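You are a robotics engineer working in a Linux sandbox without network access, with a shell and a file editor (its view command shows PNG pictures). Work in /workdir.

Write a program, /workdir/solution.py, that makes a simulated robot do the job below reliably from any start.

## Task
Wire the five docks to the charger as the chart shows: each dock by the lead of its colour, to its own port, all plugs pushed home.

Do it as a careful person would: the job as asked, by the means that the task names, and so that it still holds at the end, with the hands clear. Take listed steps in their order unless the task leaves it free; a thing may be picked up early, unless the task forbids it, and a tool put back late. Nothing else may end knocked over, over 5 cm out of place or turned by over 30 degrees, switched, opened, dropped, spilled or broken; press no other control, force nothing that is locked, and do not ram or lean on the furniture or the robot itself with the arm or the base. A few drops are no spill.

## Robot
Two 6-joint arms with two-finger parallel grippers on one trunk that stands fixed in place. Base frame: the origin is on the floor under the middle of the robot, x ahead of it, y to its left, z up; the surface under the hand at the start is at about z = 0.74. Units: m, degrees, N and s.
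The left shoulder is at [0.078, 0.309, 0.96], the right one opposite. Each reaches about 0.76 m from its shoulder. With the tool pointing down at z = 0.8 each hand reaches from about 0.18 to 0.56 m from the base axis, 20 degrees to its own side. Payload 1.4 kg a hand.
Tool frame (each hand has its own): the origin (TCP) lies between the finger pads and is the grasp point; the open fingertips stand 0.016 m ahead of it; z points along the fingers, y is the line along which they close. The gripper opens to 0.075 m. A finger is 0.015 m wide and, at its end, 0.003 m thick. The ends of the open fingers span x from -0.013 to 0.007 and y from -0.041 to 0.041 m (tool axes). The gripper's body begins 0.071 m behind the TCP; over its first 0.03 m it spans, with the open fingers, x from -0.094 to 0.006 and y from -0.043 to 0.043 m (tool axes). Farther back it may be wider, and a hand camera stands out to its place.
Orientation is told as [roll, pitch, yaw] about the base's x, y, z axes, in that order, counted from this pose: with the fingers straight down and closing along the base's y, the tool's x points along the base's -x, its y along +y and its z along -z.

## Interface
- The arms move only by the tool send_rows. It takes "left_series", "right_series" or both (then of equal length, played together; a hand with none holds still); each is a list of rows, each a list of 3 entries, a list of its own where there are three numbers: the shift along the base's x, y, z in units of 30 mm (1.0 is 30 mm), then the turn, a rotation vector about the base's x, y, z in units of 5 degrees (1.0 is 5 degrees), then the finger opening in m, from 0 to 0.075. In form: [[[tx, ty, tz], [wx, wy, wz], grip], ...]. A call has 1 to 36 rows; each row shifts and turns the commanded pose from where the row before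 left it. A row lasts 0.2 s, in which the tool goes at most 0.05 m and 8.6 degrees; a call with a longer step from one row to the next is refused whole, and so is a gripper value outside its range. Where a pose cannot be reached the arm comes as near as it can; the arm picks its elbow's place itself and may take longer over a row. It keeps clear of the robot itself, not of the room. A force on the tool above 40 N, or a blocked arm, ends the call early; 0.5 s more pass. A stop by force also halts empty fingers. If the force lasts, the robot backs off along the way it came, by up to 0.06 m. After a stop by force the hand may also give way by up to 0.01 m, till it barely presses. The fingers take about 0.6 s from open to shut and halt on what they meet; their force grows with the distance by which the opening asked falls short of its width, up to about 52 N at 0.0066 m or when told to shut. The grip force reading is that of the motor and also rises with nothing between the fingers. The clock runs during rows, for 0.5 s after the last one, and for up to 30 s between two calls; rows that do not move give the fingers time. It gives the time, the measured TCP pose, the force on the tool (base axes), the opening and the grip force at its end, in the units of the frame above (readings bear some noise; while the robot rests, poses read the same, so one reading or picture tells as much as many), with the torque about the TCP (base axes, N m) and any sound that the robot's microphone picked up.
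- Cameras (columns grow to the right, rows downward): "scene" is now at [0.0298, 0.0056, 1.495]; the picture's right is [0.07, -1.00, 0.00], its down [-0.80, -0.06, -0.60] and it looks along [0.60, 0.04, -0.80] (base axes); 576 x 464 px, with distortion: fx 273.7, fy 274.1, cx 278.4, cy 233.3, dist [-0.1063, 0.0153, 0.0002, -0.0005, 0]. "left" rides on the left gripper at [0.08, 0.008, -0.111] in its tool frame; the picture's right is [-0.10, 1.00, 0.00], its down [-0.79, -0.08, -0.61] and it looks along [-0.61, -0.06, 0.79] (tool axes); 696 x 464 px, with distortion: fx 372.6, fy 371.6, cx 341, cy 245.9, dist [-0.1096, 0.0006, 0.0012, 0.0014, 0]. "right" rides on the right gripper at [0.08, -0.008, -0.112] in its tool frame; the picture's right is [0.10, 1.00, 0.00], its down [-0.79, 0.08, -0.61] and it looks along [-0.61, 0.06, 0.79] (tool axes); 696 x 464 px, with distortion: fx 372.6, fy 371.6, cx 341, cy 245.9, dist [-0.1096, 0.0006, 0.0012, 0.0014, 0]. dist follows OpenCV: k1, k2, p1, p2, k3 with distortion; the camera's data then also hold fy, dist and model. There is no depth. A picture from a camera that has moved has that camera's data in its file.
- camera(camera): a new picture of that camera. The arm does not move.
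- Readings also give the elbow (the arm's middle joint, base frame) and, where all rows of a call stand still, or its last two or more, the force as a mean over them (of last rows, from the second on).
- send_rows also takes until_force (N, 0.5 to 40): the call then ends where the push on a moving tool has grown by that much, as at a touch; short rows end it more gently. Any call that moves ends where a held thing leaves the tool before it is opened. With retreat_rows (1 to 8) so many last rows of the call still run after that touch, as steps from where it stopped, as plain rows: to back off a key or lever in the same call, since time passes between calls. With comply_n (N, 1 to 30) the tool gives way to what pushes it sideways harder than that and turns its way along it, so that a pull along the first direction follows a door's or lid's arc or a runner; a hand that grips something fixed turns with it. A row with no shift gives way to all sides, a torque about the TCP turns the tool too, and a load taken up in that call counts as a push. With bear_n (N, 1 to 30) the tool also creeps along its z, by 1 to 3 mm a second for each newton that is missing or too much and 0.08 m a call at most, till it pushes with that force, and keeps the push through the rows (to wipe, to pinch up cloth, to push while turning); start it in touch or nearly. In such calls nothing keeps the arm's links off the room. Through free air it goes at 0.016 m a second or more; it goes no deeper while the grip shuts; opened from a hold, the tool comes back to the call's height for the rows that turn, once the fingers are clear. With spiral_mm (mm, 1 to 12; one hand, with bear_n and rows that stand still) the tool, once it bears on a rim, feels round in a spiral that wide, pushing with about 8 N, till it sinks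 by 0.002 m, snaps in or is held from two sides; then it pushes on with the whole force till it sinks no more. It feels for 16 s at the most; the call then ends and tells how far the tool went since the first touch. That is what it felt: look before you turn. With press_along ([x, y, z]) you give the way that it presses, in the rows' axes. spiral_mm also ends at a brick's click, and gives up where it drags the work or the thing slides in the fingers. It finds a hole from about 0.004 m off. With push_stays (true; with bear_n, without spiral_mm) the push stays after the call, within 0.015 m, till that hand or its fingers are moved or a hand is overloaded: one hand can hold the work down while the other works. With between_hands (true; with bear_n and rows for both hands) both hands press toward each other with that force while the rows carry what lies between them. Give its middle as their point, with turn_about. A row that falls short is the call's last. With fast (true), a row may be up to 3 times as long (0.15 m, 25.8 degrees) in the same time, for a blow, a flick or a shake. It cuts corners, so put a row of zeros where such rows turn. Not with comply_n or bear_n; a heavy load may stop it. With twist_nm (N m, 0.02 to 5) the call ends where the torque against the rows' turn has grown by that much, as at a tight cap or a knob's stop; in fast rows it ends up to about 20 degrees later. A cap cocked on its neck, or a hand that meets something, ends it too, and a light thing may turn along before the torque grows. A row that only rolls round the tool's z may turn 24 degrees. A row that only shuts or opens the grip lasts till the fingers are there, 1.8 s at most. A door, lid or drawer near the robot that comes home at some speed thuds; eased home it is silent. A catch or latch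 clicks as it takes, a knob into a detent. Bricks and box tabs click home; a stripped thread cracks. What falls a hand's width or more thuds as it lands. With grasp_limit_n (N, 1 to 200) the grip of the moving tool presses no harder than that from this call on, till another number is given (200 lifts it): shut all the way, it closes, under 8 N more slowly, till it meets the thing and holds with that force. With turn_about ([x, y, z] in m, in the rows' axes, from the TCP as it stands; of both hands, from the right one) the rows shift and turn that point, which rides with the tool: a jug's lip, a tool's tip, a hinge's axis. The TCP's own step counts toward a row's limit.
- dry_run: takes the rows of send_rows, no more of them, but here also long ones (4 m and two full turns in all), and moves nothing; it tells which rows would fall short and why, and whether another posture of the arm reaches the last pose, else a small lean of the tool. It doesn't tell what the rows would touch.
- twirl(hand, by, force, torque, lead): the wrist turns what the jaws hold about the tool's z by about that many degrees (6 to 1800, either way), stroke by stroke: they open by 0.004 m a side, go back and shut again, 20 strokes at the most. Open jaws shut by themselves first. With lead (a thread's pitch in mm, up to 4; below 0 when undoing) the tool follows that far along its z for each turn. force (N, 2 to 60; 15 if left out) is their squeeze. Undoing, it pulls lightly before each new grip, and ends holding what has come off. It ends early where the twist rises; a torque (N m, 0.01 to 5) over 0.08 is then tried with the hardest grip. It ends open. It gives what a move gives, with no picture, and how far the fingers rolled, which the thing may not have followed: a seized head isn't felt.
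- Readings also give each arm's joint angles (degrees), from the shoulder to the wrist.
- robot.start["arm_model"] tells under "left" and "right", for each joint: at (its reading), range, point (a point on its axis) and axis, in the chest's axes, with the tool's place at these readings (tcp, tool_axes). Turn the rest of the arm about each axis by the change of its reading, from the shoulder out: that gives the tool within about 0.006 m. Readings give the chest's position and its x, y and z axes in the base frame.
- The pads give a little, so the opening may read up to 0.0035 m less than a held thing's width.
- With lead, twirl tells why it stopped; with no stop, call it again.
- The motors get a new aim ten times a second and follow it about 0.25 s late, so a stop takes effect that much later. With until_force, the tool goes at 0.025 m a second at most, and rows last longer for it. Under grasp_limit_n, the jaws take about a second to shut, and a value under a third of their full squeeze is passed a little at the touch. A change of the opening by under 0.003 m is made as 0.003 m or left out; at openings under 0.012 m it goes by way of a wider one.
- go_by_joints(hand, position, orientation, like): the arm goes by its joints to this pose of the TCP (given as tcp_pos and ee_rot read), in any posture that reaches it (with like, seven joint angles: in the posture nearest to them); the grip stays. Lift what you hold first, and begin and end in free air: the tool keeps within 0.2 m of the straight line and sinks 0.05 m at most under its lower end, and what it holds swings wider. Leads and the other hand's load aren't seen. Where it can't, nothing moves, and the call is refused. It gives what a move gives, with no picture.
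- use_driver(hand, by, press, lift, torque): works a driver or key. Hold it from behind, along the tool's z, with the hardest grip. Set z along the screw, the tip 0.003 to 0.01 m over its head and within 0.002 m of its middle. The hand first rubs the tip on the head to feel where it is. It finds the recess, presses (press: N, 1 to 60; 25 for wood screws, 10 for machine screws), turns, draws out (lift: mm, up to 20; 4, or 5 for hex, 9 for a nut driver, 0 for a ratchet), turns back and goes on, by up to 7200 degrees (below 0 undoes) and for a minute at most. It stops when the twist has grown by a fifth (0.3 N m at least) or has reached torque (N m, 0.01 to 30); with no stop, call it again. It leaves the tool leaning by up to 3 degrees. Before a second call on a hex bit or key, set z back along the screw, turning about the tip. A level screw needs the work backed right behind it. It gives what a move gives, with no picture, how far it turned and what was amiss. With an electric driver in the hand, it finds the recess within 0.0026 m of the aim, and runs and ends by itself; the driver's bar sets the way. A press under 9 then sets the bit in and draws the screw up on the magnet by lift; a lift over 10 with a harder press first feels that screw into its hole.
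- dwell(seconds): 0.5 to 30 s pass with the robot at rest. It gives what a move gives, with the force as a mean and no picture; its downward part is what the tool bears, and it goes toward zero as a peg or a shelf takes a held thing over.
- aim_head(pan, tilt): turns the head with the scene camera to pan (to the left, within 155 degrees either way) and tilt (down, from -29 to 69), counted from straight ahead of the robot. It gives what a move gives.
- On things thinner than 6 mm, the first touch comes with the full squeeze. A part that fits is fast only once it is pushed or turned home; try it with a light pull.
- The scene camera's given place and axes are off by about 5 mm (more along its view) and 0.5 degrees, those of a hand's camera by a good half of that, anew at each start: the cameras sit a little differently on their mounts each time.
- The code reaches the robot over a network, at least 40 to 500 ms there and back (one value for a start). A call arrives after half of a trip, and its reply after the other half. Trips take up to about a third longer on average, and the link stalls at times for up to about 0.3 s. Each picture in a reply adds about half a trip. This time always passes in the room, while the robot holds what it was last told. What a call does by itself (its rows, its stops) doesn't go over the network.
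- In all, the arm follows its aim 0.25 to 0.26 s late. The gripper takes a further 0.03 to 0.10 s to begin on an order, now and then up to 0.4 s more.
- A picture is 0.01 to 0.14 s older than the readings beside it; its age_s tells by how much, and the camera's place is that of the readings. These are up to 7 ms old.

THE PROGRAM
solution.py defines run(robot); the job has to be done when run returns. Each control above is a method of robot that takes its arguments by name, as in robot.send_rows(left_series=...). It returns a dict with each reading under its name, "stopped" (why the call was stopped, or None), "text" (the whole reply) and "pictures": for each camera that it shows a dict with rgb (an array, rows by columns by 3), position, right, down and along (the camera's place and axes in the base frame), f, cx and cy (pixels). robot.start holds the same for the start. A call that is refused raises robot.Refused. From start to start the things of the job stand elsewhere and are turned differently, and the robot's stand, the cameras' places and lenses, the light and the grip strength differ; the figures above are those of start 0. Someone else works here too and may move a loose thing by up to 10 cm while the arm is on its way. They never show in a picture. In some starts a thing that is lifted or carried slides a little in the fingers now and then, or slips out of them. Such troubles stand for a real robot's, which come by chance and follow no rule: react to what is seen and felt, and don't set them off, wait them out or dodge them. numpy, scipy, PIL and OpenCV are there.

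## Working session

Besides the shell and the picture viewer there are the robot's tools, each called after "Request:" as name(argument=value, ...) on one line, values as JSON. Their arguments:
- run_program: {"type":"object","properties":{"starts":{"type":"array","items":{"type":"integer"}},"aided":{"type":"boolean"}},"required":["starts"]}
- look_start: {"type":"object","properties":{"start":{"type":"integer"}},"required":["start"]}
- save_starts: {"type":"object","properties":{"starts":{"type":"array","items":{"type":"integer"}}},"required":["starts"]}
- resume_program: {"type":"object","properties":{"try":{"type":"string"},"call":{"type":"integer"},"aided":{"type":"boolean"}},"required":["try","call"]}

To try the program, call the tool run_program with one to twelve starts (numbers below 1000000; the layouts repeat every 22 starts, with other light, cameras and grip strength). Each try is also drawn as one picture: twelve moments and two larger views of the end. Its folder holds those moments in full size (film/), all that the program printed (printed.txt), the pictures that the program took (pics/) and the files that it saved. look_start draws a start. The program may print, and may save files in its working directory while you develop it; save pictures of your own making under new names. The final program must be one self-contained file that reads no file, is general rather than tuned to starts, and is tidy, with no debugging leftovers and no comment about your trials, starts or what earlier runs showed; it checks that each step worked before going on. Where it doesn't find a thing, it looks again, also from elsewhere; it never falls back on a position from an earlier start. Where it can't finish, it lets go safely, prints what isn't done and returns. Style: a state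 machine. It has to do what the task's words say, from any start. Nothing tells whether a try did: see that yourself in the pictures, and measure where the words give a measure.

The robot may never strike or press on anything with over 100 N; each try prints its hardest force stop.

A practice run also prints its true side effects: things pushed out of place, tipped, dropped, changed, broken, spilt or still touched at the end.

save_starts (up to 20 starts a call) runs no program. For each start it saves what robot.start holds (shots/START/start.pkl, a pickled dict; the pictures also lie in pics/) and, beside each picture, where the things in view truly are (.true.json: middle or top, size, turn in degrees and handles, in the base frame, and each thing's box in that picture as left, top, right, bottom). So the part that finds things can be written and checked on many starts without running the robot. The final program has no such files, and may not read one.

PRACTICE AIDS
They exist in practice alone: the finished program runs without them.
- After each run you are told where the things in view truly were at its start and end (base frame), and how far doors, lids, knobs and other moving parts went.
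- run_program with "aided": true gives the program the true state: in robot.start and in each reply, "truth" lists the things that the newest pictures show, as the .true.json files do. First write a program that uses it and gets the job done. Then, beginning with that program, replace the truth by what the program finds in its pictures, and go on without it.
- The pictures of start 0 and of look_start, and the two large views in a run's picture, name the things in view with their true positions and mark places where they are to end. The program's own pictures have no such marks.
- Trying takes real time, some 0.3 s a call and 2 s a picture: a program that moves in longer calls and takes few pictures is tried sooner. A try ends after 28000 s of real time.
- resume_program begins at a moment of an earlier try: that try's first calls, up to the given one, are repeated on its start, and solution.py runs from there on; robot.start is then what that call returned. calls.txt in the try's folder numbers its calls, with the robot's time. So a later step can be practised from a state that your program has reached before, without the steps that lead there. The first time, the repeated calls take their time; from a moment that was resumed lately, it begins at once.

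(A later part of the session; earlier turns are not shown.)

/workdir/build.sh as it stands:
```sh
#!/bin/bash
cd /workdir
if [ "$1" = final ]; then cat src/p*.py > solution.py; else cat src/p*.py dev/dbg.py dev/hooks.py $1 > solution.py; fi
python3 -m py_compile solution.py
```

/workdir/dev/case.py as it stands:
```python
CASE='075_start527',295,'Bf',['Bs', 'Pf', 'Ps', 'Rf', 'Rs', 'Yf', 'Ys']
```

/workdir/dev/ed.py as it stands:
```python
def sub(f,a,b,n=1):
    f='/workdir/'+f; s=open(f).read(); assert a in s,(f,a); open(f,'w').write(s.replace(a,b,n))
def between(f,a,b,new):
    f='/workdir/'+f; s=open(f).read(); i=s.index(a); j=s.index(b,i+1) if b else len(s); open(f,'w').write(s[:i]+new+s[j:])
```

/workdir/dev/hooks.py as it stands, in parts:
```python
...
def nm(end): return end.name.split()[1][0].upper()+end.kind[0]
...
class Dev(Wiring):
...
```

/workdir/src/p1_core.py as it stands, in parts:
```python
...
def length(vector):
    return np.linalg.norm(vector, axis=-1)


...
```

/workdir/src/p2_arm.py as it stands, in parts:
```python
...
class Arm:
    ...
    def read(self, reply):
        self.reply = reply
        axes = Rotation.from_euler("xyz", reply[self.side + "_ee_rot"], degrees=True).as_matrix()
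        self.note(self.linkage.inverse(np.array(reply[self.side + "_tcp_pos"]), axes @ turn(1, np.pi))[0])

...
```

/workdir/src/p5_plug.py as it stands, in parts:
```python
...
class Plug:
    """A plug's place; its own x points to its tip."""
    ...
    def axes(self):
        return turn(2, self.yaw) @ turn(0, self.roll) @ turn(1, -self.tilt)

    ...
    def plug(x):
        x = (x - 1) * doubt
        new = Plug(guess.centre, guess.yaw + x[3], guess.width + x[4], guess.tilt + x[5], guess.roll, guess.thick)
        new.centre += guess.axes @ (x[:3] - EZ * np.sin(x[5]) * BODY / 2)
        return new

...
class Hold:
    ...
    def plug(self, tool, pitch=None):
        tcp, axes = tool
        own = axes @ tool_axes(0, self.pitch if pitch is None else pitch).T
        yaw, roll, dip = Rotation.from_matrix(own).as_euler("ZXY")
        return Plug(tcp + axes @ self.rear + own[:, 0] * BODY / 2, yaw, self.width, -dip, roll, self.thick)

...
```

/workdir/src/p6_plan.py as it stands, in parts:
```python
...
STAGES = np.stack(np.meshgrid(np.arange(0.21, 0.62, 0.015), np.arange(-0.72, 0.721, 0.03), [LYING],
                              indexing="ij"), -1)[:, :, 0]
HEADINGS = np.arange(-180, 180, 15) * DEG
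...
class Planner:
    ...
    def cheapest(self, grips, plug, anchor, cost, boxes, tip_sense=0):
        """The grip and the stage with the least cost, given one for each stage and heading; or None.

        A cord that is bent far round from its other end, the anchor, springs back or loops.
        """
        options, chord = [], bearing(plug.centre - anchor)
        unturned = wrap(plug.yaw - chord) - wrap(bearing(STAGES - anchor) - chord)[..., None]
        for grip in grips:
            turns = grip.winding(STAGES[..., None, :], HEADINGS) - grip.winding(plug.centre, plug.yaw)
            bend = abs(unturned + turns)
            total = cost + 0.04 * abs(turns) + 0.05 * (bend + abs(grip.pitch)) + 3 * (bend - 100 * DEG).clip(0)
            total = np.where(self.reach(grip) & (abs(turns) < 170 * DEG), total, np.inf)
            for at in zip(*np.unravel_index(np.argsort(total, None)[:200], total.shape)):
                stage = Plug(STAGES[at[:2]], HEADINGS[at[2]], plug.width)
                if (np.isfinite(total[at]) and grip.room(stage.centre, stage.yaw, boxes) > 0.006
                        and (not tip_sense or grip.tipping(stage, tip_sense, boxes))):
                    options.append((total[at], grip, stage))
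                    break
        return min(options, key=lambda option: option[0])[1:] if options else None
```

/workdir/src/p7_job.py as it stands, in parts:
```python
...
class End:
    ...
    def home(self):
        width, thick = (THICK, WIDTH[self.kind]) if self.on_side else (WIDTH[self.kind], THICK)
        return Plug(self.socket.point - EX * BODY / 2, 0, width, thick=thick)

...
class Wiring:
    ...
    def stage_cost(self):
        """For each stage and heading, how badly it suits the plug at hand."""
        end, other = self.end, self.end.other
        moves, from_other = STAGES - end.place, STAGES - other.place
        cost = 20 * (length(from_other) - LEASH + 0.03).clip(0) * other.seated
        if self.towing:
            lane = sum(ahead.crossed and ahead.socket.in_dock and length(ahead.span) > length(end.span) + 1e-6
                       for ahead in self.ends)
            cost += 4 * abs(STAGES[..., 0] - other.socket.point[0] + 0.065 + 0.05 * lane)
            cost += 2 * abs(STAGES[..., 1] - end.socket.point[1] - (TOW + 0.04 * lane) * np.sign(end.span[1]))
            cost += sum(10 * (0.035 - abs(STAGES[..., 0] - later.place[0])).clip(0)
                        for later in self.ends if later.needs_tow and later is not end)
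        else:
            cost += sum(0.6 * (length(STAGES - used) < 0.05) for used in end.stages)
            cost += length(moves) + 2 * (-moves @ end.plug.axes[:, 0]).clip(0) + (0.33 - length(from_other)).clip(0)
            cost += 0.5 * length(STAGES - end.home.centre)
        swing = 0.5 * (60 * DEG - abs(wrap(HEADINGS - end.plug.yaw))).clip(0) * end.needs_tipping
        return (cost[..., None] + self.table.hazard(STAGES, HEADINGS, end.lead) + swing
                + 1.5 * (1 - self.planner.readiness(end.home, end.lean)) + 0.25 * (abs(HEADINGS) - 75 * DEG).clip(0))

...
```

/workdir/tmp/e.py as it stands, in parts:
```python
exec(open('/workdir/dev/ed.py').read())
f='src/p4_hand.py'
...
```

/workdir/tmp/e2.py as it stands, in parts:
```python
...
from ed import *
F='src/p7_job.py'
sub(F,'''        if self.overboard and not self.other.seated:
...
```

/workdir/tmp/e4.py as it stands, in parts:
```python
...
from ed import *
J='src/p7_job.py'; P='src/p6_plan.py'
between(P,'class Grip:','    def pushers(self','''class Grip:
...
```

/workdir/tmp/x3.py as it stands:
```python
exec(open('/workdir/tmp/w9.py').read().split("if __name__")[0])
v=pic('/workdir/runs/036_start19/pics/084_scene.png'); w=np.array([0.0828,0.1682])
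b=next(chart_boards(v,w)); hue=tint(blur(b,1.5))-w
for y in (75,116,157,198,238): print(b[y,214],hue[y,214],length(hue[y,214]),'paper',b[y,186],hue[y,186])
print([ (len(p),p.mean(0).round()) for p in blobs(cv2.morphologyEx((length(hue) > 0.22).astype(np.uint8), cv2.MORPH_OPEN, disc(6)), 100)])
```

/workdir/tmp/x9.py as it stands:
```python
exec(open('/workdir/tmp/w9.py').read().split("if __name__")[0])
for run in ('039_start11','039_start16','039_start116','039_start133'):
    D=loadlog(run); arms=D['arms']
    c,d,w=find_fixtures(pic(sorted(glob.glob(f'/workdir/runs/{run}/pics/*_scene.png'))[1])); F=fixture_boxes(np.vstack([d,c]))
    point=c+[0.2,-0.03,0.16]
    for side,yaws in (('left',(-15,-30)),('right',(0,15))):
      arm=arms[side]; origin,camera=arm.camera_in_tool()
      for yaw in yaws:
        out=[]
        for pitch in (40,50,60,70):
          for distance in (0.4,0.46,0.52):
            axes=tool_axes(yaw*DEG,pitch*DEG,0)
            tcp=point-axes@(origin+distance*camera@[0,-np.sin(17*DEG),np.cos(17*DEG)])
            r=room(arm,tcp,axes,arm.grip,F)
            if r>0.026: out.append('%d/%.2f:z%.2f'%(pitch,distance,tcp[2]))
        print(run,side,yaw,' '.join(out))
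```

```bash
cd /workdir && cat src/p2_arm.py
```

```text
class View:
    """One picture with its lens and the place it was taken from."""

    def __init__(self, picture):
        self.rgb = np.asarray(picture["rgb"])
        self.lens = np.array([[picture["f"], 0, picture["cx"]],
                              [0, picture.get("fy", picture["f"]), picture["cy"]], [0, 0, 1.0]])
        self.dist = np.array(picture.get("dist", np.zeros(5)), float)
        axes = np.transpose([picture["right"], picture["down"], picture["along"]])
        self.told = np.array(picture["position"], float), Rotation.from_matrix(axes).as_matrix()
        self.origin, self.axes = self.told

    def pixels(self, local):
        """Pixels of points in camera axes; points well out of view land far outside."""
        depth = np.maximum(local[..., 2], 1e-4)
        x, y = local[..., 0] / depth, local[..., 1] / depth
        r = np.minimum(x * x + y * y, 2.5)
        k1, k2, p1, p2, k3 = self.dist
        gain = 1 + r * (k1 + r * (k2 + r * k3))
        x0, y0 = np.clip(x, -2, 2), np.clip(y, -2, 2)
        bent = np.stack([x * gain + 2 * p1 * x0 * y0 + p2 * (r + 2 * x0 * x0),
                         y * gain + 2 * p2 * x0 * y0 + p1 * (r + 2 * y0 * y0)], -1)
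        return bent * np.diag(self.lens)[:2] + self.lens[:2, 2]

    def project(self, points):
        return self.pixels((points - self.origin) @ self.axes)

    def sees(self, points, border=0):
        uv = self.project(points)
        return ((uv >= border) & (uv <= np.array(self.rgb.shape[1::-1]) - 1 - border)).all(-1)

    def rays(self, uv):
        uv = np.asarray(uv, float)
        flat = cv2.undistortPointsIter(uv.reshape(-1, 1, 2), self.lens, self.dist, None, None,
                                       (cv2.TERM_CRITERIA_COUNT, 25, 0)).reshape(uv.shape)
        return np.concatenate([flat, np.ones(uv.shape[:-1] + (1,))], -1) @ self.axes.T

    def on_plane(self, uv, axis, value):
        rays = self.rays(uv)
        return self.origin + rays * ((value - self.origin[axis]) / rays[..., axis])[..., None]

    def sample(self, image, points, smooth=cv2.INTER_LINEAR):
        """The image at a grid of points in space; zero where they are out of view."""
        uv = np.clip(self.project(points), -1e4, 1e4).astype(np.float32)
        return cv2.remap(image, uv[..., 0], uv[..., 1], smooth)


# ----------------------------------------------------------------------------
# One arm: where its hand truly is, and how to move it in spite of soft joints.
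# ----------------------------------------------------------------------------

OPEN = 0.075
OFFSET, SHIFT, MOUNT_TURN, MOUNT_SHIFT, PLAY, SAG = (
    slice(0, 6), slice(6, 9), slice(9, 12), slice(12, 15), slice(15, 21), slice(21, 27))
MODEL_PRIOR = np.r_[np.zeros(15), DEG * np.array([.22, .06, .03, 0, .1, 0]),
                    0, .0015, .002, .006, .002, 0]
MODEL_DOUBT = np.r_[DEG * np.array([1, 1.5, 1.5, 4, 4, 4]), [.03] * 3, [.5 * DEG] * 3, [.003] * 3,
                    DEG * np.array([.08, .05, .04, .04, .08, .04]),
                    1e-5, .0007, .001, .002, .002, 1e-5]
SOFTNESS = np.array([.0135, .014, .015, .107, .105, .1])    # radians per newton metre
PLAY_WIDTH = 0.2 * DEG


class Arm:
    def __init__(self, robot, side):
        self.robot, self.side = robot, side
        chest = np.array([0, 0, round(robot.start["chest position"][2], 3)])
        self.linkage = Linkage(robot.start["arm_model"][side], chest)
        self.friction = Friction()
        self.model = MODEL_PRIOR.copy()
        tcp, axes = self.linkage.start
        origin, camera = View(robot.start["pictures"][side]).told
        self.mount = (origin - tcp) @ axes, axes.T @ camera
        self.q = self.command = self.linkage.inverse(tcp, axes)[0]
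        self.slack = np.zeros(6)
        self.grip = OPEN
        self.reply = robot.start
        self.heard = []
        self.adrift = False

    # -- the calibrated model

    def true_pose(self, q, slack, model=None, load=None):
        model = self.model if model is None else model
        load = self.linkage.weight_torque(q) if load is None else load
        tcp, axes, _, _ = self.linkage.forward(
            q + model[OFFSET] - model[PLAY] * slack + model[SAG] * load)
        return tcp + model[SHIFT], axes

    def camera_in_tool(self, model=None):
        model = self.model if model is None else model
        return self.mount[0] + model[MOUNT_SHIFT], spin(model[MOUNT_TURN]) @ self.mount[1]

    def camera_pose(self, tcp, axes, model=None):
        origin, camera = self.camera_in_tool(model)
        return tcp + axes @ origin, axes @ camera

    def joints_for(self, tcp, axes):
        """Motor angles (play left aside) for a true pose, and their margin."""
        q, margin = self.linkage.inverse(tcp - self.model[SHIFT], axes)
        motors = q - self.model[OFFSET] - self.model[SAG] * self.linkage.weight_torque(q)
        limits = self.linkage.limits
        return motors, np.minimum(margin, np.minimum(motors - limits[:, 0], limits[:, 1] - motors).min(-1))

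    @property
    def pose(self):
        return self.true_pose(self.q, self.slack)

    @property
    def width(self):
        return self.reply[self.side + "_width"]

    def look(self):
        view = View(self.robot.camera(camera=self.side)["pictures"][self.side])
        axes = view.told[1] @ self.mount[1].T
        self.note(self.linkage.inverse(view.told[0] - axes @ self.mount[0], axes)[0])
        view.arm, view.q, view.slack, view.width = self, self.q, self.slack, self.width
        return self.place(view)

    def place(self, view):
        view.tool = self.true_pose(view.q, view.slack)
        view.origin, view.axes = self.camera_pose(*view.tool)
        return view

    # -- moving

    def note(self, q):
        self.slack = np.clip(self.slack + (q - self.q) / PLAY_WIDTH, -1, 1)
        self.q = q

    def read(self, reply):
        self.reply = reply
        axes = Rotation.from_euler("xyz", reply[self.side + "_ee_rot"], degrees=True).as_matrix()
        self.note(self.linkage.inverse(np.array(reply[self.side + "_tcp_pos"]), axes @ turn(1, np.pi))[0])

    def send(self, commands, hold):
        """Plays joint commands as rows; returns why the robot stopped, or None."""
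        commands = np.vstack([self.command, commands])
        tcp, axes, _, _ = self.linkage.forward(commands)
        rows = []
        for k in range(1, len(commands)):
            shift, twist = tcp[k] - tcp[k - 1], spin_between(axes[k], axes[k - 1]) / DEG
            n = int(max(length(shift) / 0.049, length(twist) / 8.5)) + 1
            rows += [[(shift / 0.03 / n).tolist(), (twist / 5 / n).tolist(), self.grip]] * n
        rows += [[[0, 0, 0], [0, 0, 0], self.grip]] * hold
        self.command = commands[-1]
        for part in np.array_split(np.arange(len(rows)), (len(rows) + 35) // 36):
            reply = self.robot.send_rows(**{self.side + "_series": [rows[k] for k in part]})
            self.adrift |= bool(reply["stopped"]) or "out of reach" in reply["text"]
            if reply.get("heard"):
                self.heard.append(str(reply["heard"]))
            if reply["stopped"]:
                break
        return reply

    def follow(self, tcp, axes, force=None, hold=2, free=True):
        """Follows true poses, one a row, leading each joint by its friction.

        force: one push per row (newtons, base axes) and the point where it acts.
        """
        links, margin = self.joints_for(tcp, axes)
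        if margin.min() < 0.5 * DEG:
            raise Setback("a pose is out of reach")
        loads = self.linkage.weight_torque(links)
        play = self.model[PLAY]
        start = self.q
        target, link = self.q.copy(), self.q - play * self.slack
        middle = self.friction.lag(loads[0], 0)
        lead = np.clip((self.command - self.q - middle) / (self.friction.lag(loads[0], 1) - middle), -.6, .6)
        way, turned, commands = np.zeros(6), self.q.copy(), []
        for wanted, load in zip(links, loads):
            moves = abs(wanted - link) > np.where(np.sign(wanted - link) == way, 0, 0.08 * DEG)
            new_way = np.where(moves, np.sign(wanted - link), way)
            turned = np.where(new_way != way, target, turned)
            link = np.where(moves, wanted, link)
            target = np.where(moves, wanted + play * new_way, target)
            way = new_way
            commands.append(target + self.friction.lag(load, np.where(way != 0, way, lead * 0.5)))
        commands = np.array(commands)
        if force is not None:
            pushes, point = force
            _, _, points, hinges = self.linkage.forward(links)
            levers = np.cross(hinges, point - self.model[SHIFT] - points)
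            commands += apply(levers, pushes) * SOFTNESS
        reply = self.send(commands, hold)
        self.note(turned)
        self.read(reply)
        if reply["stopped"]:
            self.command = self.q.copy()
        elif free and force is None and hold >= 2 and not self.adrift:
            settled = (self.q - turned) * way > 0.7 * DEG
            self.friction.learn(loads[-1], way * settled, self.command - self.q, length(self.q - start))
        return reply["stopped"]

    def settle(self):
        """In free air after a stop: makes the robot's command known again."""
        if self.adrift:
            reply, q = self.reply, self.q
            self.read(self.robot.go_by_joints(
                hand=self.side, position=list(reply[self.side + "_tcp_pos"]),
                orientation=list(reply[self.side + "_ee_rot"]), like=list(reply[self.side + "_joint angles"])))
            self.command, self.adrift = q, False

    @staticmethod
    def sweep(poses, step, twist, ease=True):
        """Rows through a list of poses, slowing down at the end."""
        legs = [(a, b[0] - a[0], spin_between(b[1], a[1])) for a, b in zip(poses, poses[1:])]
        spans = np.array([max(length(d) / step, length(w) / twist, 1e-6) for _, d, w in legs])
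        total = spans.sum()
        tail = [gap for gap in (0.85, 0.3, 0.08) if gap < total * 0.8] if ease else []
        run = total - (tail[0] if tail else 0)
        marks = np.r_[np.linspace(0, run, int(np.ceil(run)) + 1)[1:], total - np.array(tail[1:] + [0] * bool(tail))]
        tcp, axes = [], []
        for mark in marks:
            k = min(np.searchsorted(np.cumsum(spans), mark - 1e-9), len(legs) - 1)
            (p, a), d, w = legs[k]
            part = (mark - spans[:k].sum()) / spans[k]
            tcp.append(p + d * part)
            axes.append(spin(w * part) @ a)
        return np.array(tcp), np.array(axes)

    def move(self, *poses, step=0.03, twist=6.5 * DEG, hold=2, free=True):
        self.travel(*self.sweep([self.pose, *poses], step, twist), hold=hold, free=free)

    def travel(self, tcp, axes, **options):
        stop = self.follow(tcp, axes, **options)
        if stop:
            raise Setback(f"the {self.side} arm stopped: {stop}")

    def rise(self, height):
        """Lifts the hand from wherever it is, as straight as the joints' limits allow."""
        q, commands = self.q, []
        for _ in range(4):
            tcp, _, points, hinges = self.linkage.forward(q)
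            rates = np.hstack([np.cross(hinges, tcp - points), 0.05 * hinges]).T
            room = (self.linkage.limits - q[:, None]) * 0.5 + [0.2 * DEG, -0.2 * DEG]
            q = q + lsq_linear(rates, np.r_[EZ * height / 4, 0, 0, 0], room.clip(-8 * DEG, 8 * DEG).T).x
            commands.append(q + self.friction.lag(self.linkage.weight_torque(q), np.sign(q - self.q)))
        reply = self.send(np.array(commands), 2)
        self.read(reply)
        if reply["stopped"]:
            self.command = self.q.copy()

    def set_grip(self, opening, rows=3):
        self.grip = float(np.clip(opening, 0, OPEN))
        reply = self.send(np.empty((0, 6)), rows)
        self.read(reply)
        if reply["stopped"]:
            self.command = self.q.copy()
```

```bash
cd /workdir && for f in resume.py mkcase.py case.py x3.py x12.py x11.py x10.py x9.py hooks.py; do echo "#### $f"; cat dev/$f; done; ls runs/083_start408
```

```text
#### resume.py

def restore(robot,run,n):
    """a Wiring as it stood at call n of a run"""
    D=pickle.load(open(f'/workdir/runs/{run}/log.pkl','rb')); now=robot.start
    R=Rec(robot); R.start=D['start']; R.n=n; w=Dev(R)
    for a in w.arms:
        a.model=D['models'][a.side]; a.read(now); a.slack=np.zeros(6); a.command=a.q.copy(); a.adrift=True
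        a.grip=0.0 if a.width<0.02 else a.width
        if 'friction' in D: a.friction.__dict__.update(D['friction'][a.side])
    w.eyes={}
    for k,e in D['eyes'].items():
        eye=Eye.__new__(Eye); eye.__dict__.update(e); w.eyes[{a.side:a for a in w.arms}.get(k,k)]=eye
    w.survey=s=Survey.__new__(Survey); s.sockets=[]
    for d in D['sockets']:
        k=Socket(d['point'],d['in_dock']); k.face=d['face']; m=k.face[58:63,k.face.shape[1]//2:].mean(0); k.round=k.in_dock and m[9:12].mean()<m[:3].mean()/2; s.sockets.append(k)
    s.docks,s.ports=s.sockets[:5],s.sockets[5:]
    h=[r for r in D['log'] if r['what']=='head'][0]['view']; s.mount=np.r_[spin_between(np.eye(3),np.eye(3))+Rotation.from_matrix(h['told'][1].T@h['axes']).as_rotvec(),(h['origin']-h['told'][0])@h['told'][1]]
    feet=np.array([k.point for k in s.sockets])-EZ*(SOCKET_HEIGHT-TABLE)
    w.fixtures=fixture_boxes(s.feet); w.planner=Planner(w.arms,w.fixtures)
    P=np.array([k.point for k in s.sockets]); c=P[7]-S0[7]; w.S=S0+np.r_[np.round(c[:2]/.05)*.05,0]
    for dock,(name,port) in enumerate(zip('blue green pink yellow red'.split(),(1,0,3,2,4))):
        lead=dock if 'colours' in D['eyes']['head'] else list(PALETTE).index(name)
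        f=End(lead,'flat',s.ports[port],f"the {name} lead's charger plug"); m=End(lead,'small',s.docks[dock],f"the {name} lead's dock plug")
        f.other,m.other=m,f; w.ends+=[f,m]
    w.by={nm(e):e for e in w.ends}; w.D=D
    return w
def in_hand(w,name,n):
    r=min((r for r in w.D['log'] if r['what']=='hold'),key=lambda r:abs(r['n']-n)); arm={a.side:a for a in w.arms}[r['view']['arm']]
    p=Plug.__new__(Plug); p.__dict__.update(r['plug']); w.end=w.by[name]; w.end.other.seated=True
    tcp,axes=r['view']['tool']; w.hold=Hold(p,(tcp,axes)); w.hold.pitch=w.hold.first_pitch=np.arccos(-(axes.T@p.axes[:,2])[2])
    w.grip=Grip(arm,PUSH_PITCH); w.rounds=0; w.taken=(arm,tcp,axes); return arm
#### mkcase.py
# mkcase.py RUN N NAME : writes dev/case.py with the ends released before call N
import sys,re
run,n,name=sys.argv[1],int(sys.argv[2]),sys.argv[3]
seat=set()
for l in open(f'/workdir/runs/{run}/say.txt'):
    m=re.match(r'-- (\w+) #(\d+) t=\d+ (\w\w)',l)
    if m and int(m[2])>n: break
    if m and m[1]=='release': seat.add(m[3])
    if m and m[1] in('grasp','locate'): seat.discard(m[3])
open('/workdir/dev/case.py','w').write(f"CASE={run!r},{n},{name!r},{sorted(seat)}\n"); print(sorted(seat))
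#### case.py
CASE='075_start527',295,'Bf',['Bs', 'Pf', 'Ps', 'Rf', 'Rs', 'Yf', 'Ys']
#### x3.py

def run(robot):
    RUN,N,NAME,SEAT=CASE
    w=restore(robot,RUN,N); w.t0=time.time()
    for a in w.arms: a.settle()
    for k in SEAT: w.by[k].seated=True
    w.head_pose=None; w.LIMIT=9999
    for name in 'choose locate tell_apart search plan grasp set_aside tug carry align push release recover finish inspect reseat unplug hoist'.split():
        setattr(w,name,w.logged(name,getattr(w,name)))
    state=w.choose; e=w.by[NAME]
    while state and not e.seated and e.tries<14:
        try: state=state()
        except w.troubles: state=w.recover
    pickle.dump(dict(log=LOG,models={a.side:a.model for a in w.arms},start=w.D['start'],eyes=w.D['eyes']),open('log.pkl','wb'))
#### x12.py
_align=Dev.align
def align(self):
    if not hasattr(self,'forced'):
        self.forced=True; raise Setback('forced')
    return _align(self)
Dev.align=align
#### x11.py

class Only(Dev):
    def take_next(self):
        o=[]
        for e in self.ends:
            t=TR(self,e)
            o.append(nm(e)+(':none' if e.plug is None else ':%.0f'%(length((e.plug.centre-np.array(t['centre']))[:2])*1e3) if t else ':?'))
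        say('HEAD',*o,'round',[int(d.round) for d in self.survey.docks],'tips',len(self.survey.tips))
        return None
def run(robot):
    Only(Rec(robot)).run()
#### x10.py

def run(robot):
    RUN,N,NAME,SEAT=CASE
    w=restore(robot,RUN,N)
    for a in w.arms: a.settle()
    for k in SEAT: w.by[k].seated=True
    w.head_pose=None; e=w.by[NAME]; w.LIMIT=9999
    go=w.go
    def g(arm,pose,*a,**k):
        r=go(arm,pose,*a,**k)
        if w.taken:
            w.head_view(0); t=TR(w,e); say('  at',arm.pose[0].round(3),arm.width,t and t['centre'])
        return r
    w.go=g
    for k in range(2):
        w.choose(); w.take_next(); s=w.locate(); say(s.__name__)
        if s.__name__=='plan': break
        w.tug(); w.head_view(0); say(TR(w,e))
    pickle.dump(dict(log=LOG,models={a.side:a.model for a in w.arms},start=w.D['start'],eyes=w.D['eyes']),open('log.pkl','wb'))
#### x9.py

def run(robot):
    global SIDEWAYS
    RUN,N,NAME,SEAT,SIDEWAYS,TUGS=CASE
    w=restore(robot,RUN,N)
    for a in w.arms: a.settle()
    for k in SEAT: w.by[k].seated=True
    w.head_pose=None; e=w.by[NAME]
    def H(tag):
        w.park(); w.choose(); w.end=e; o=[]
        for x in (e,e.other):
            t=TR(w,x); o.append((t['centre'],t['yaw'],t['tilt']-90,round((t['foot_top_z'][1]-t['foot_top_z'][0])*1e3)))
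        say('##',tag,w.robot.n,*o)
    H('start')
    for k in range(TUGS):
        try:
            w.end=e; w.locate(); say('  ',[k for k,v in w.around.__dict__.items() if v]); w.end=e; w.tug()
        except Setback as s: say('  ',s); w.let_go()
        H(k)
    for name in 'choose locate search plan grasp set_aside tug carry align push release recover finish inspect reseat'.split():
        setattr(w,name,w.logged(name,getattr(w,name)))
    for x in w.ends:
        if x is not e: x.tries=MOST_TRIES
    state=w.choose
    while state and not e.seated and e.tries<12:
        try: state=state()
        except w.troubles: state=w.recover
    pickle.dump(dict(log=LOG,models={a.side:a.model for a in w.arms},start=w.D['start'],eyes=w.D['eyes']),open('log.pkl','wb'))
#### hooks.py

import time, traceback
LOG=[]
S0=np.c_[np.array([[.485,.38],[.485,.29],[.565,-.25],[.485,-.39],[.485,-.48]]+[[.565,.067-.036*k] for k in range(5)]),[.774]*10]
def nm(end): return end.name.split()[1][0].upper()+end.kind[0]
def TR(w,end):
    return w.robot.truth.get(f"{end.name.split()[1]} {end.kind} plug")
def cmp(w,end,p):
    t=TR(w,end); s='at %s yaw %.0f w %.1f'%(p.centre.round(3)[:2],p.yaw/DEG,p.width*1e3)
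    if not t: return s
    d=(p.centre-np.array(t['centre']))@turn(2,p.yaw)*1e3
    return s+' |err %s yaw %.0f ttilt %d'%(d.round(0),wrap(p.yaw-(t['yaw']+90)*DEG)/DEG,t['tilt']-90)+(' h%.0f'%(np.ptp(t['foot_top_z'])*1e3) if np.ptp(t['foot_top_z'])>0.0125 else '')
def slim(v):
    u=copy.copy(v); u.arm=getattr(getattr(v,'arm',None),'side','head'); u.rgb=cv2.imencode('.jpg',v.rgb,[cv2.IMWRITE_JPEG_QUALITY,97,cv2.IMWRITE_JPEG_SAMPLING_FACTOR,cv2.IMWRITE_JPEG_SAMPLING_FACTOR_444])[1]; return u.__dict__
_fit=fit_plug
def fit_plug(*a,**k):
    p,e=_fit(*a,**k); fit_plug.err=e; fit_plug.plug=p; fit_plug.guess=a[2]; fit_plug.view=a[0]; return p,e
_fs=face_shift
def face_shift(*a):
    r=_fs(*a); face_shift.r=r; return r
_cs=chart_scores
def chart_scores(*a):
    r=_cs(*a)
    m,g=zip(*map(best_match,r)); say('    chart',''.join(str(k) for x in m for k in x)=='012430123410324',np.round(g,2))
    return r
class Dev(Wiring):
    def run(self):
        self.t0=time.time()
        for name in 'find_layout measure_sockets read_chart choose locate tell_apart search plan grasp set_aside tug carry align push release recover finish inspect reseat unplug hoist'.split():
            setattr(self,name,self.logged(name,getattr(self,name)))
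        try: Wiring.run(self)
        except Exception: say(traceback.format_exc()); raise
        finally:
            keep=dict(log=LOG,friction={a.side:a.friction.__dict__ for a in self.arms},models={a.side:a.model for a in self.arms},start={k:v for k,v in self.robot.start.items()})
            if self.ends:
                keep['eyes']={getattr(k,'side',k):e.__dict__ for k,e in self.eyes.items()}
                keep['sockets']=[dict(point=s.point,face=s.face,in_dock=s.in_dock) for s in self.survey.sockets]
            pickle.dump(keep,open('log.pkl','wb'))
            say('END calls',self.robot.n,'sim %.0f'%self.robot.clock,'real %.0f'%(time.time()-self.t0),'cpu %.0f'%time.process_time(),'setbacks',self.setbacks,'seated',sum(e.seated for e in self.ends))
    def rec(self,what,view,end=None,**k):
        e=end or self.end
        LOG.append(dict(what=what,view=slim(view),n=self.robot.n,**(dict(lead=e.lead,kind=e.kind,truth=TR(self,e),socket=e.socket.point) if e else {}),
                        **{a:(b.__dict__.copy() if isinstance(b,Plug) else b) for a,b in k.items()}))
    def head_view(self,n):
        v=Wiring.head_view(self,n)
        if self.ends: self.rec('head',self.survey.place_head(v),boxes=self.fixed(),all=dict(self.robot.truth))
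        return v
    def logged(self,name,f):
        def g():
            say('--',name,'#%d'%self.robot.n,'t=%.0f'%self.robot.clock,nm(self.end) if self.end else '')
            if self.robot.clock>getattr(self,'LIMIT',3000) and name=='choose': say('TIME LIMIT'); return None
            fit_plug.view=None
            try: r=f()
            except (Setback,self.robot.Refused) as t:
                say('!! SETBACK',t); raise
            except Exception:
                say('!! ERROR',traceback.format_exc()); raise
            finally:
                if name in('grasp','reseat') and fit_plug.view:
                    say('    low %.2f'%fit_plug.err,cmp(self,self.end,fit_plug.plug),'width',self.grip.arm.width)
                    self.rec('low',fit_plug.view,guess=fit_plug.guess,plug=fit_plug.plug)
            e=self.end
            if name=='measure_sockets':
                P=np.array([s.point for s in self.survey.sockets]); c=P[7]-S0[7]; self.S=S0+np.r_[np.round(c[:2]/.05)*.05,0]
                say('socket err %.1f'%(abs(P-self.S).max()*1e3),[len(s.sightings) for s in self.survey.sockets])
            if name=='hoist': say('    HIGH',self.grip.arm.pose[0].round(2),'yaw %.0f'%(bearing(self.grip.arm.pose[1][:,2])/DEG))
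            if name=='locate' and r.__name__=='plan': say('   ',cmp(self,e,e.plug),*[k.upper() for k,v in self.around.__dict__.items() if v])
            if name=='plan' and r.__name__=='grasp':
                g=self.grip; say('    grip',g.arm.side,round(g.pitch/DEG),'flip'*g.flipped,'roll%d'%(g.roll/DEG) if g.roll else '',*(['stage',self.stage.centre[:2],round(self.stage.yaw/DEG)] if self.stage else []),'tow'*int(self.towing),'tip%d'%self.tip_sense if self.stage and self.tip_sense else '')
            return r
        g.__name__=name
        return g
    def spot(self,view,near,reach):
        r=Wiring.spot(self,view,near,reach); self.rec('top',view,near=near,reach=reach,**(dict(plug=self.end.plug) if r else {}))
        if not r: say('    notseen near',near[:2].round(2),'true',(TR(self,self.end) or {}).get('centre'))
        return r
    def see_hold(self):
        g=self.hold.plug(self.grip.arm.pose); fit_plug.view=None
        try: return Wiring.see_hold(self)
        finally:
            if fit_plug.view:
                p=self.hold.plug(fit_plug.view.tool); t=TR(self,self.end)
                self.rec('hold',fit_plug.view,guess=g,plug=p)
                say('    hold #%d %.2f'%(self.robot.n,fit_plug.err),(self.hold.rear*1e3).round(1),'lp %.0f'%(self.hold.pitch/DEG),'tilt %.0f'%(p.tilt/DEG),'true',t and t['tilt']-90)
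    def descend(self,arm,tcp,axes):
        n=self.robot.n
        try: return Wiring.descend(self,arm,tcp,axes)
        finally: say('    land',((arm.pose[0]-tcp)*1e3).round(1),'fixed'*(self.robot.n-n>2))
    def feel(self,*a):
        v,g,p,er=fit_plug.view,fit_plug.guess,fit_plug.plug,fit_plug.err
        r=Wiring.feel(self,*a); fit_plug.view,fit_plug.guess,fit_plug.plug,fit_plug.err=v,g,p,er
        if r and r.startswith('on'): say('    ROLL',r,round(self.end.roll/DEG))
        return r
    def last_look(self,view,grip,guess):
        p=None
        try:
            p=Wiring.last_look(self,view,grip,guess); return p
        finally:
            if p: fit_plug.plug=p
            if p and p.tilt: say('    NOSEDOWN %.0f'%(p.tilt/DEG))
    def plan_tug(self,view):
        r=Wiring.plan_tug(self,view); self.rec('top',view,near=self.end.place,reach=0.16)
        if r: say('    piece',r[0].centre[:2].round(3),r[1].arm.side,round(r[1].pitch/DEG),'to',r[2].centre[:2])
        return r
    def standing_out(self,view,end):
        r=Wiring.standing_out(self,view,end); self.rec('home',view,end,guess=fit_plug.guess,plug=fit_plug.plug)
        say('   ',nm(end),'%.2f %.1f'%(fit_plug.err,r*1e3),'' if r<PROUD else 'OUT'); return r
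    def miss(self):
        m=Wiring.miss(self); t=TR(self,self.end); true=None
        if t:
            tip=np.array(t['centre'])+0.023*np.array([1,np.sin((t['yaw']+90)*DEG),np.sin((t['tilt']-90)*DEG)])
            true=((tip-self.S[length(self.S-self.end.socket.point).argmin()])*1e3).round(1)
        say('      miss',(m[1:]*1e3).round(1),'true',true,'shift',(face_shift.r[0][1:]*1e3).round(1),'score %.2f'%face_shift.r[1]); return m
def run(robot):
    Dev(Rec(robot)).run()
calls.txt
film
film.png
log.pkl
pics
printed.txt
say.txt
solution.py
```

```bash
cd /workdir && python3 - <<'E'
exec(open('dev/ed.py').read())
sub('src/p7_job.py','''            cost += length(moves) + 2 * (-moves @ end.plug.axes[:, 0]).clip(0) + (0.33 - length(from_other)).clip(0)
            cost += 0.5 * length(STAGES - end.home.centre)
''','''            cost += length(moves) + 2 * (-moves @ end.plug.axes[:, 0]).clip(0) + 0.5 * length(STAGES - end.home.centre)
            cost += (0.33 - length(from_other)).clip(0) * (1 + 2 * end.tips)    # a slack cord curls and twists
''')
sub('src/p6_plan.py','''np.argsort(total, None)[:200], total.shape)):
                stage = Plug(STAGES[at[:2]], HEADINGS[at[2]], plug.width)
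                if (np.isfinite''','''np.argsort(total, None)[:900 if tip_sense else 200], total.shape)):
                stage = Plug(STAGES[at[:2]], HEADINGS[at[2]], plug.width)
                if (np.isfinite''')
E
awk 'length>120' src/*.py; grep -n "^-- choose" runs/083_start408/say.txt | sed -n 12,24p;  grep -n "^-- choose" runs/082_start413/say.txt | sed -n 8,16p; grep -n "^-- choose" runs/082_start410/say.txt | sed -n 18,26p; sed -n '374,382p' runs/083_start408/calls.txt | cut -c1-100; python3 dev/mkcase.py 083_start408 377 Pf; ./build.sh "dev/resume.py dev/case.py dev/x3.py"
```

```text
168:-- choose #290 t=661 Bf
197:-- choose #338 t=780 Ps
201:-- choose #343 t=793 Ps
211:-- choose #364 t=844 Pf
283:-- choose #465 t=1103 Rf
317:-- choose #514 t=1222 Ys
351:-- choose #559 t=1322 Yf
378:-- choose #592 t=1404 Pf
385:-- choose #609 t=1458 Pf
400:-- choose #627 t=1504 Pf
407:-- choose #643 t=1555 Pf
429:-- choose #678 t=1660 Bs
447:-- choose #702 t=1716 Bs
139:-- choose #254 t=607 Rs
149:-- choose #268 t=646 Bf
156:-- choose #282 t=676 Pf
177:-- choose #315 t=768 Rs
183:-- choose #322 t=782 Rs
212:-- choose #360 t=900 Pf
250:-- choose #410 t=1026 Rf
261:-- choose #421 t=1052 Pf
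371:-- choose #564 t=1411 Pf
239:-- choose #396 t=910 Yf
253:-- choose #409 t=937 Rf
272:-- choose #437 t=1001 Rf
282:-- choose #453 t=1034 Rf
303:-- choose #484 t=1111 Rs
312:-- choose #493 t=1128 Rs
332:-- choose #517 t=1184 Rf
346:-- choose #541 t=1234 Bs
354:-- choose #551 t=1251 Bs
374 872.0 s send_rows
375 872.2 s camera
376 875.1 s send_rows
377 875.3 s camera
378 881.6 s send_rows
379 884.5 s send_rows
380 884.7 s camera
381 887.5 s send_rows
382 887.7 s camera
['Ps', 'Rs']
```

```bash
cd /workdir && python3 dev/mkcase.py 083_start408 364 Pf; sed -i 's/e.tries<14/e.tries<16/' dev/x3.py; cat >> dev/x3.py <<'E'
_tn=Dev.take_next
def take_next(self):
    for x in self.ends:
        if nm(x)!=CASE[2]: x.tries=MOST_TRIES
        x.waiting=True
    return _tn(self)
Dev.take_next=take_next
E
./build.sh "dev/resume.py dev/case.py dev/x3.py"
```

```text
['Ps', 'Rs']
```

Request:
resume_program(try="083_start408", call=364, aided=true)

```text
start 408: the program ran to its end; ended at 1395 s after 195 calls; force stops 0; side effects: none; picture: runs/084_start408/film.png
truly, at the start (base frame, m): blue lead middle [0.388, 0.178, 0.742]; blue flat plug middle [0.376, 0.424, 0.745], turned 3.0 degrees; blue small plug middle [0.4, -0.068, 0.745], turned -177.0 degrees; green lead middle [0.29, 0.14, 0.742]; green flat plug middle [0.281, 0.386, 0.745], turned 2.0 degrees; green small plug middle [0.298, -0.105, 0.745], turned -178.0 degrees; pink lead middle [0.45, 0.103, 0.742]; pink flat plug middle [0.445, 0.349, 0.745], turned 1.0 degrees; pink small plug middle [0.454, -0.143, 0.745], turned -179.0 degrees; yellow lead middle [0.333, 0.181, 0.742]; yellow flat plug middle [0.33, 0.427, 0.745], turned 1.0 degrees; yellow small plug middle [0.338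, -0.066, 0.745], turned -179.0 degrees; red lead middle [0.371, 0.011, 0.742]; red flat plug middle [0.358, 0.257, 0.745], turned 3.0 degrees; red small plug middle [0.382, -0.234, 0.745], turned -177.0 degrees; cordless flosser middle [0.483, 0.44, 0.881], turned -90.0 degrees
truly, at the end (base frame, m): blue lead middle [0.372, 0.18, 0.742]; blue flat plug middle [0.37, 0.422, 0.745], turned -12.0 degrees; blue small plug middle [0.4, -0.064, 0.745], turned -175.0 degrees; green lead middle [0.278, 0.369, 0.742]; green flat plug middle [0.325, 0.598, 0.745], turned -30.0 degrees; green small plug middle [0.292, 0.129, 0.745], turned -176.0 degrees; pink lead middle [0.358, -0.24, 0.756]; pink flat plug middle [0.426, -0.406, 0.75], turned -95.0 degrees; pink small plug middle [0.501, -0.1, 0.773], turned -88.0 degrees; yellow lead middle [0.331, 0.181, 0.742]; yellow flat plug middle [0.33, 0.427, 0.745], turned 1.0 degrees; yellow small plug middle [0.339, -0.066, 0.745], turned -176.0 degrees; red lead middle [0.328, -0.151, 0.748]; red flat plug middle [0.355, 0.086, 0.746], turned -10.0 degrees; red small plug middle [0.42, -0.33, 0.774], turned -91.0 degrees; cordless nail buffer middle [0.483, -0.33, 0.861], turned -90.0 degrees
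```

```bash
cd /workdir && python3 dev/brief.py 084_start408 | cut -c1-200; ls runs/084_start408/pics | head -40 | tr '\n' ' '; cat tmp/ps.py
```

```text
 STOP r14 r the held thing left the tool !! SETBACK the right arm stopped: r14 r the held thing left the tool recover#367
Pf #372 at [0.392 -0.284] yaw 20 w 11.0 ttilt -1 h20 grip right 28 roll-18 stage [0.375 -0.18] -75 tip1 ROLL on its side 75 low 0.03 0.01
Pf #384 at [0.378 -0.174] yaw 0 w 12.0 h17 grip right 15 stage [0.39 -0.12] -75 tip1 ROLL on its side 90 low 0.02 0.01
Pf #398 at [0.386 -0.113] yaw -43 w 13.8 ttilt -4 h22 grip right 15 flip stage [0.3 -0.3] -150 tip-1 ROLL on its side 90 low 0.03 0.01
Pf #413 at [0.293 -0.304] yaw -88 w 14.9 h18 grip left 43 ROLL on its side 90 !! SETBACK the fingers closed to 0.01 m on Pf low 0.03 0.01 recover#421
Pf #425 at [0.291 -0.304] yaw -88 w 15.2 h18 grip right 0 stage [0.345 -0.39] -30 tip1 ROLL on its side 90 low 0.02 0.01
Pf #437 at [0.336 -0.42] yaw -78 w 12.7 h17 grip right 28 stage [0.315 -0.45] -15 tip-1 ROLL on its side 90 low 0.02 0.01
Pf #449 at [0.308 -0.455] yaw -62 w 15.7 h17 grip right 0 stage [0.375 -0.45] -75 ROLL on an edge 30 low 0.02 0.0184
Pf #461 at [0.374 -0.447] yaw -49 w 16.2 h18 grip right 0 stage [0.3 -0.36] -105 ROLL on an edge 30 low 0.02 0.0189
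Pf #473 at [0.299 -0.36] yaw -50 w 14.1 ttilt 6 h22 grip right -12 stage [0.345 -0.27] -105 ROLL on its side 90 low 0.01 0.01
Pf #485 at [0.35 -0.266] yaw -53 w 15.7 h17 FLANKED grip right 0 flip stage [0.42 -0.48] -105 tip1 ROLL on its side 90 low 0.02 0.01
Pf #497 at [0.417 -0.482] yaw -76 w 13.9 h17 grip right 28 stage [0.375 -0.51] 0 tip-1 ROLL on its side 90 low 0.02 0.01
Pf #509 at [0.373 -0.508] yaw -40 w 16.6 h18 grip right 0 stage [0.465 -0.45] -60 ROLL on an edge 30 low 0.02 0.0187
Pf #521 at [0.463 -0.445] yaw -13 w 16.8 h20 grip right 28 stage [0.51 -0.48] -30 ROLL on its side 60 low 0.07 0.01
Pf #533 at [0.509 -0.474] yaw -14 w 16.3 h20 grip right 28 stage [0.465 -0.51] -60 tip1 ROLL on its side 60 low 0.07 0.0099
Pf #545 at [0.475 -0.475] yaw -12 w 16.5 h20 grip right 0 stage [0.42 -0.42] -75 ROLL on its side 60 low 0.03 0.01
Pf #557 at [0.43 -0.408] yaw -7 w 16.9 h19 
423_scene.json 423_scene.png 425_right.json 425_right.png 428_right.json 428_right.png 438_left.json 438_left.png 443_right.json 443_right.png 453_left.json 453_left.png 459_right.json 459_right.png 468_right.json 468_right.png 473_left.json 473_left.png 479_scene.json 479_scene.png 481_right.json 481_right.png 484_right.json 484_right.png 493_right.json 493_right.png 497_right.json 497_right.png 506_right.json 506_right.png 509_right.json 509_right.png 518_right.json 518_right.png 522_right.json 522_right.png 531_right.json 531_right.png 534_right.json 534_right.png # ps.py RUN LO HI which COLS : sheet of saved pics
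import sys,glob,re,cv2,numpy as np
run,lo,hi,which,cols=sys.argv[1],int(sys.argv[2]),int(sys.argv[3]),sys.argv[4],int(sys.argv[5])
fs=sorted((int(re.search(r'pics/(\d+)_',f).group(1)),f) for f in glob.glob(f'/workdir/runs/{run}/pics/*.png'))
ims=[]
for n,f in fs:
    if lo<=n<=hi and any(w in f.split('/')[-1] for w in which.split(',')):
        im=cv2.imread(f)
        if 'scene' in f: im=cv2.resize(im[190:370],None,fx=1.5,fy=1.5,interpolation=cv2.INTER_CUBIC)
        else: im=cv2.resize(im,None,fx=0.62,fy=0.62,interpolation=cv2.INTER_AREA)
        cv2.putText(im,f.split('/')[-1],(4,16),0,0.5,(0,255,255),1); ims.append(im)
h=max(i.shape[0] for i in ims); w=max(i.shape[1] for i in ims)
rows=(len(ims)+cols-1)//cols; S=np.zeros((rows*h,cols*w,3),np.uint8)
for k,i in enumerate(ims): S[k//cols*h:k//cols*h+i.shape[0],k%cols*w:k%cols*w+i.shape[1]]=i
cv2.imwrite('/workdir/tmp/a.png',S); print(len(ims),S.shape)
```

```bash
cd /workdir && python3 - <<'E'
import cv2,glob,numpy as np
d='runs/084_start408/pics/'
fs=sorted(glob.glob(d+'*.png')); print([f.split('/')[-1][:-4] for f in fs])
ims=[]
for f in [d+'423_scene.png',d+'479_scene.png']:
    im=cv2.imread(f); ims.append(cv2.resize(im[215:365,240:500],None,fx=696/260,fy=464/150*0.866,interpolation=cv2.INTER_CUBIC))
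ims=[cv2.copyMakeBorder(i,0,464-i.shape[0],0,696-i.shape[1],cv2.BORDER_CONSTANT) for i in ims]
ims+= [cv2.imread(d+n+'.png') for n in ('493_right','506_right')]
cv2.imwrite('tmp/a.png',np.vstack([np.hstack(ims[:2]),np.hstack(ims[2:])]))
E
```

```text
['423_scene', '425_right', '428_right', '438_left', '443_right', '453_left', '459_right', '468_right', '473_left', '479_scene', '481_right', '484_right', '493_right', '497_right', '506_right', '509_right', '518_right', '522_right', '531_right', '534_right', '543_right', '547_right', '556_right', '559_right', '568_right', '572_right', '581_right', '584_right', '593_right', '596_right', '606_right', '609_right', '618_right']
```

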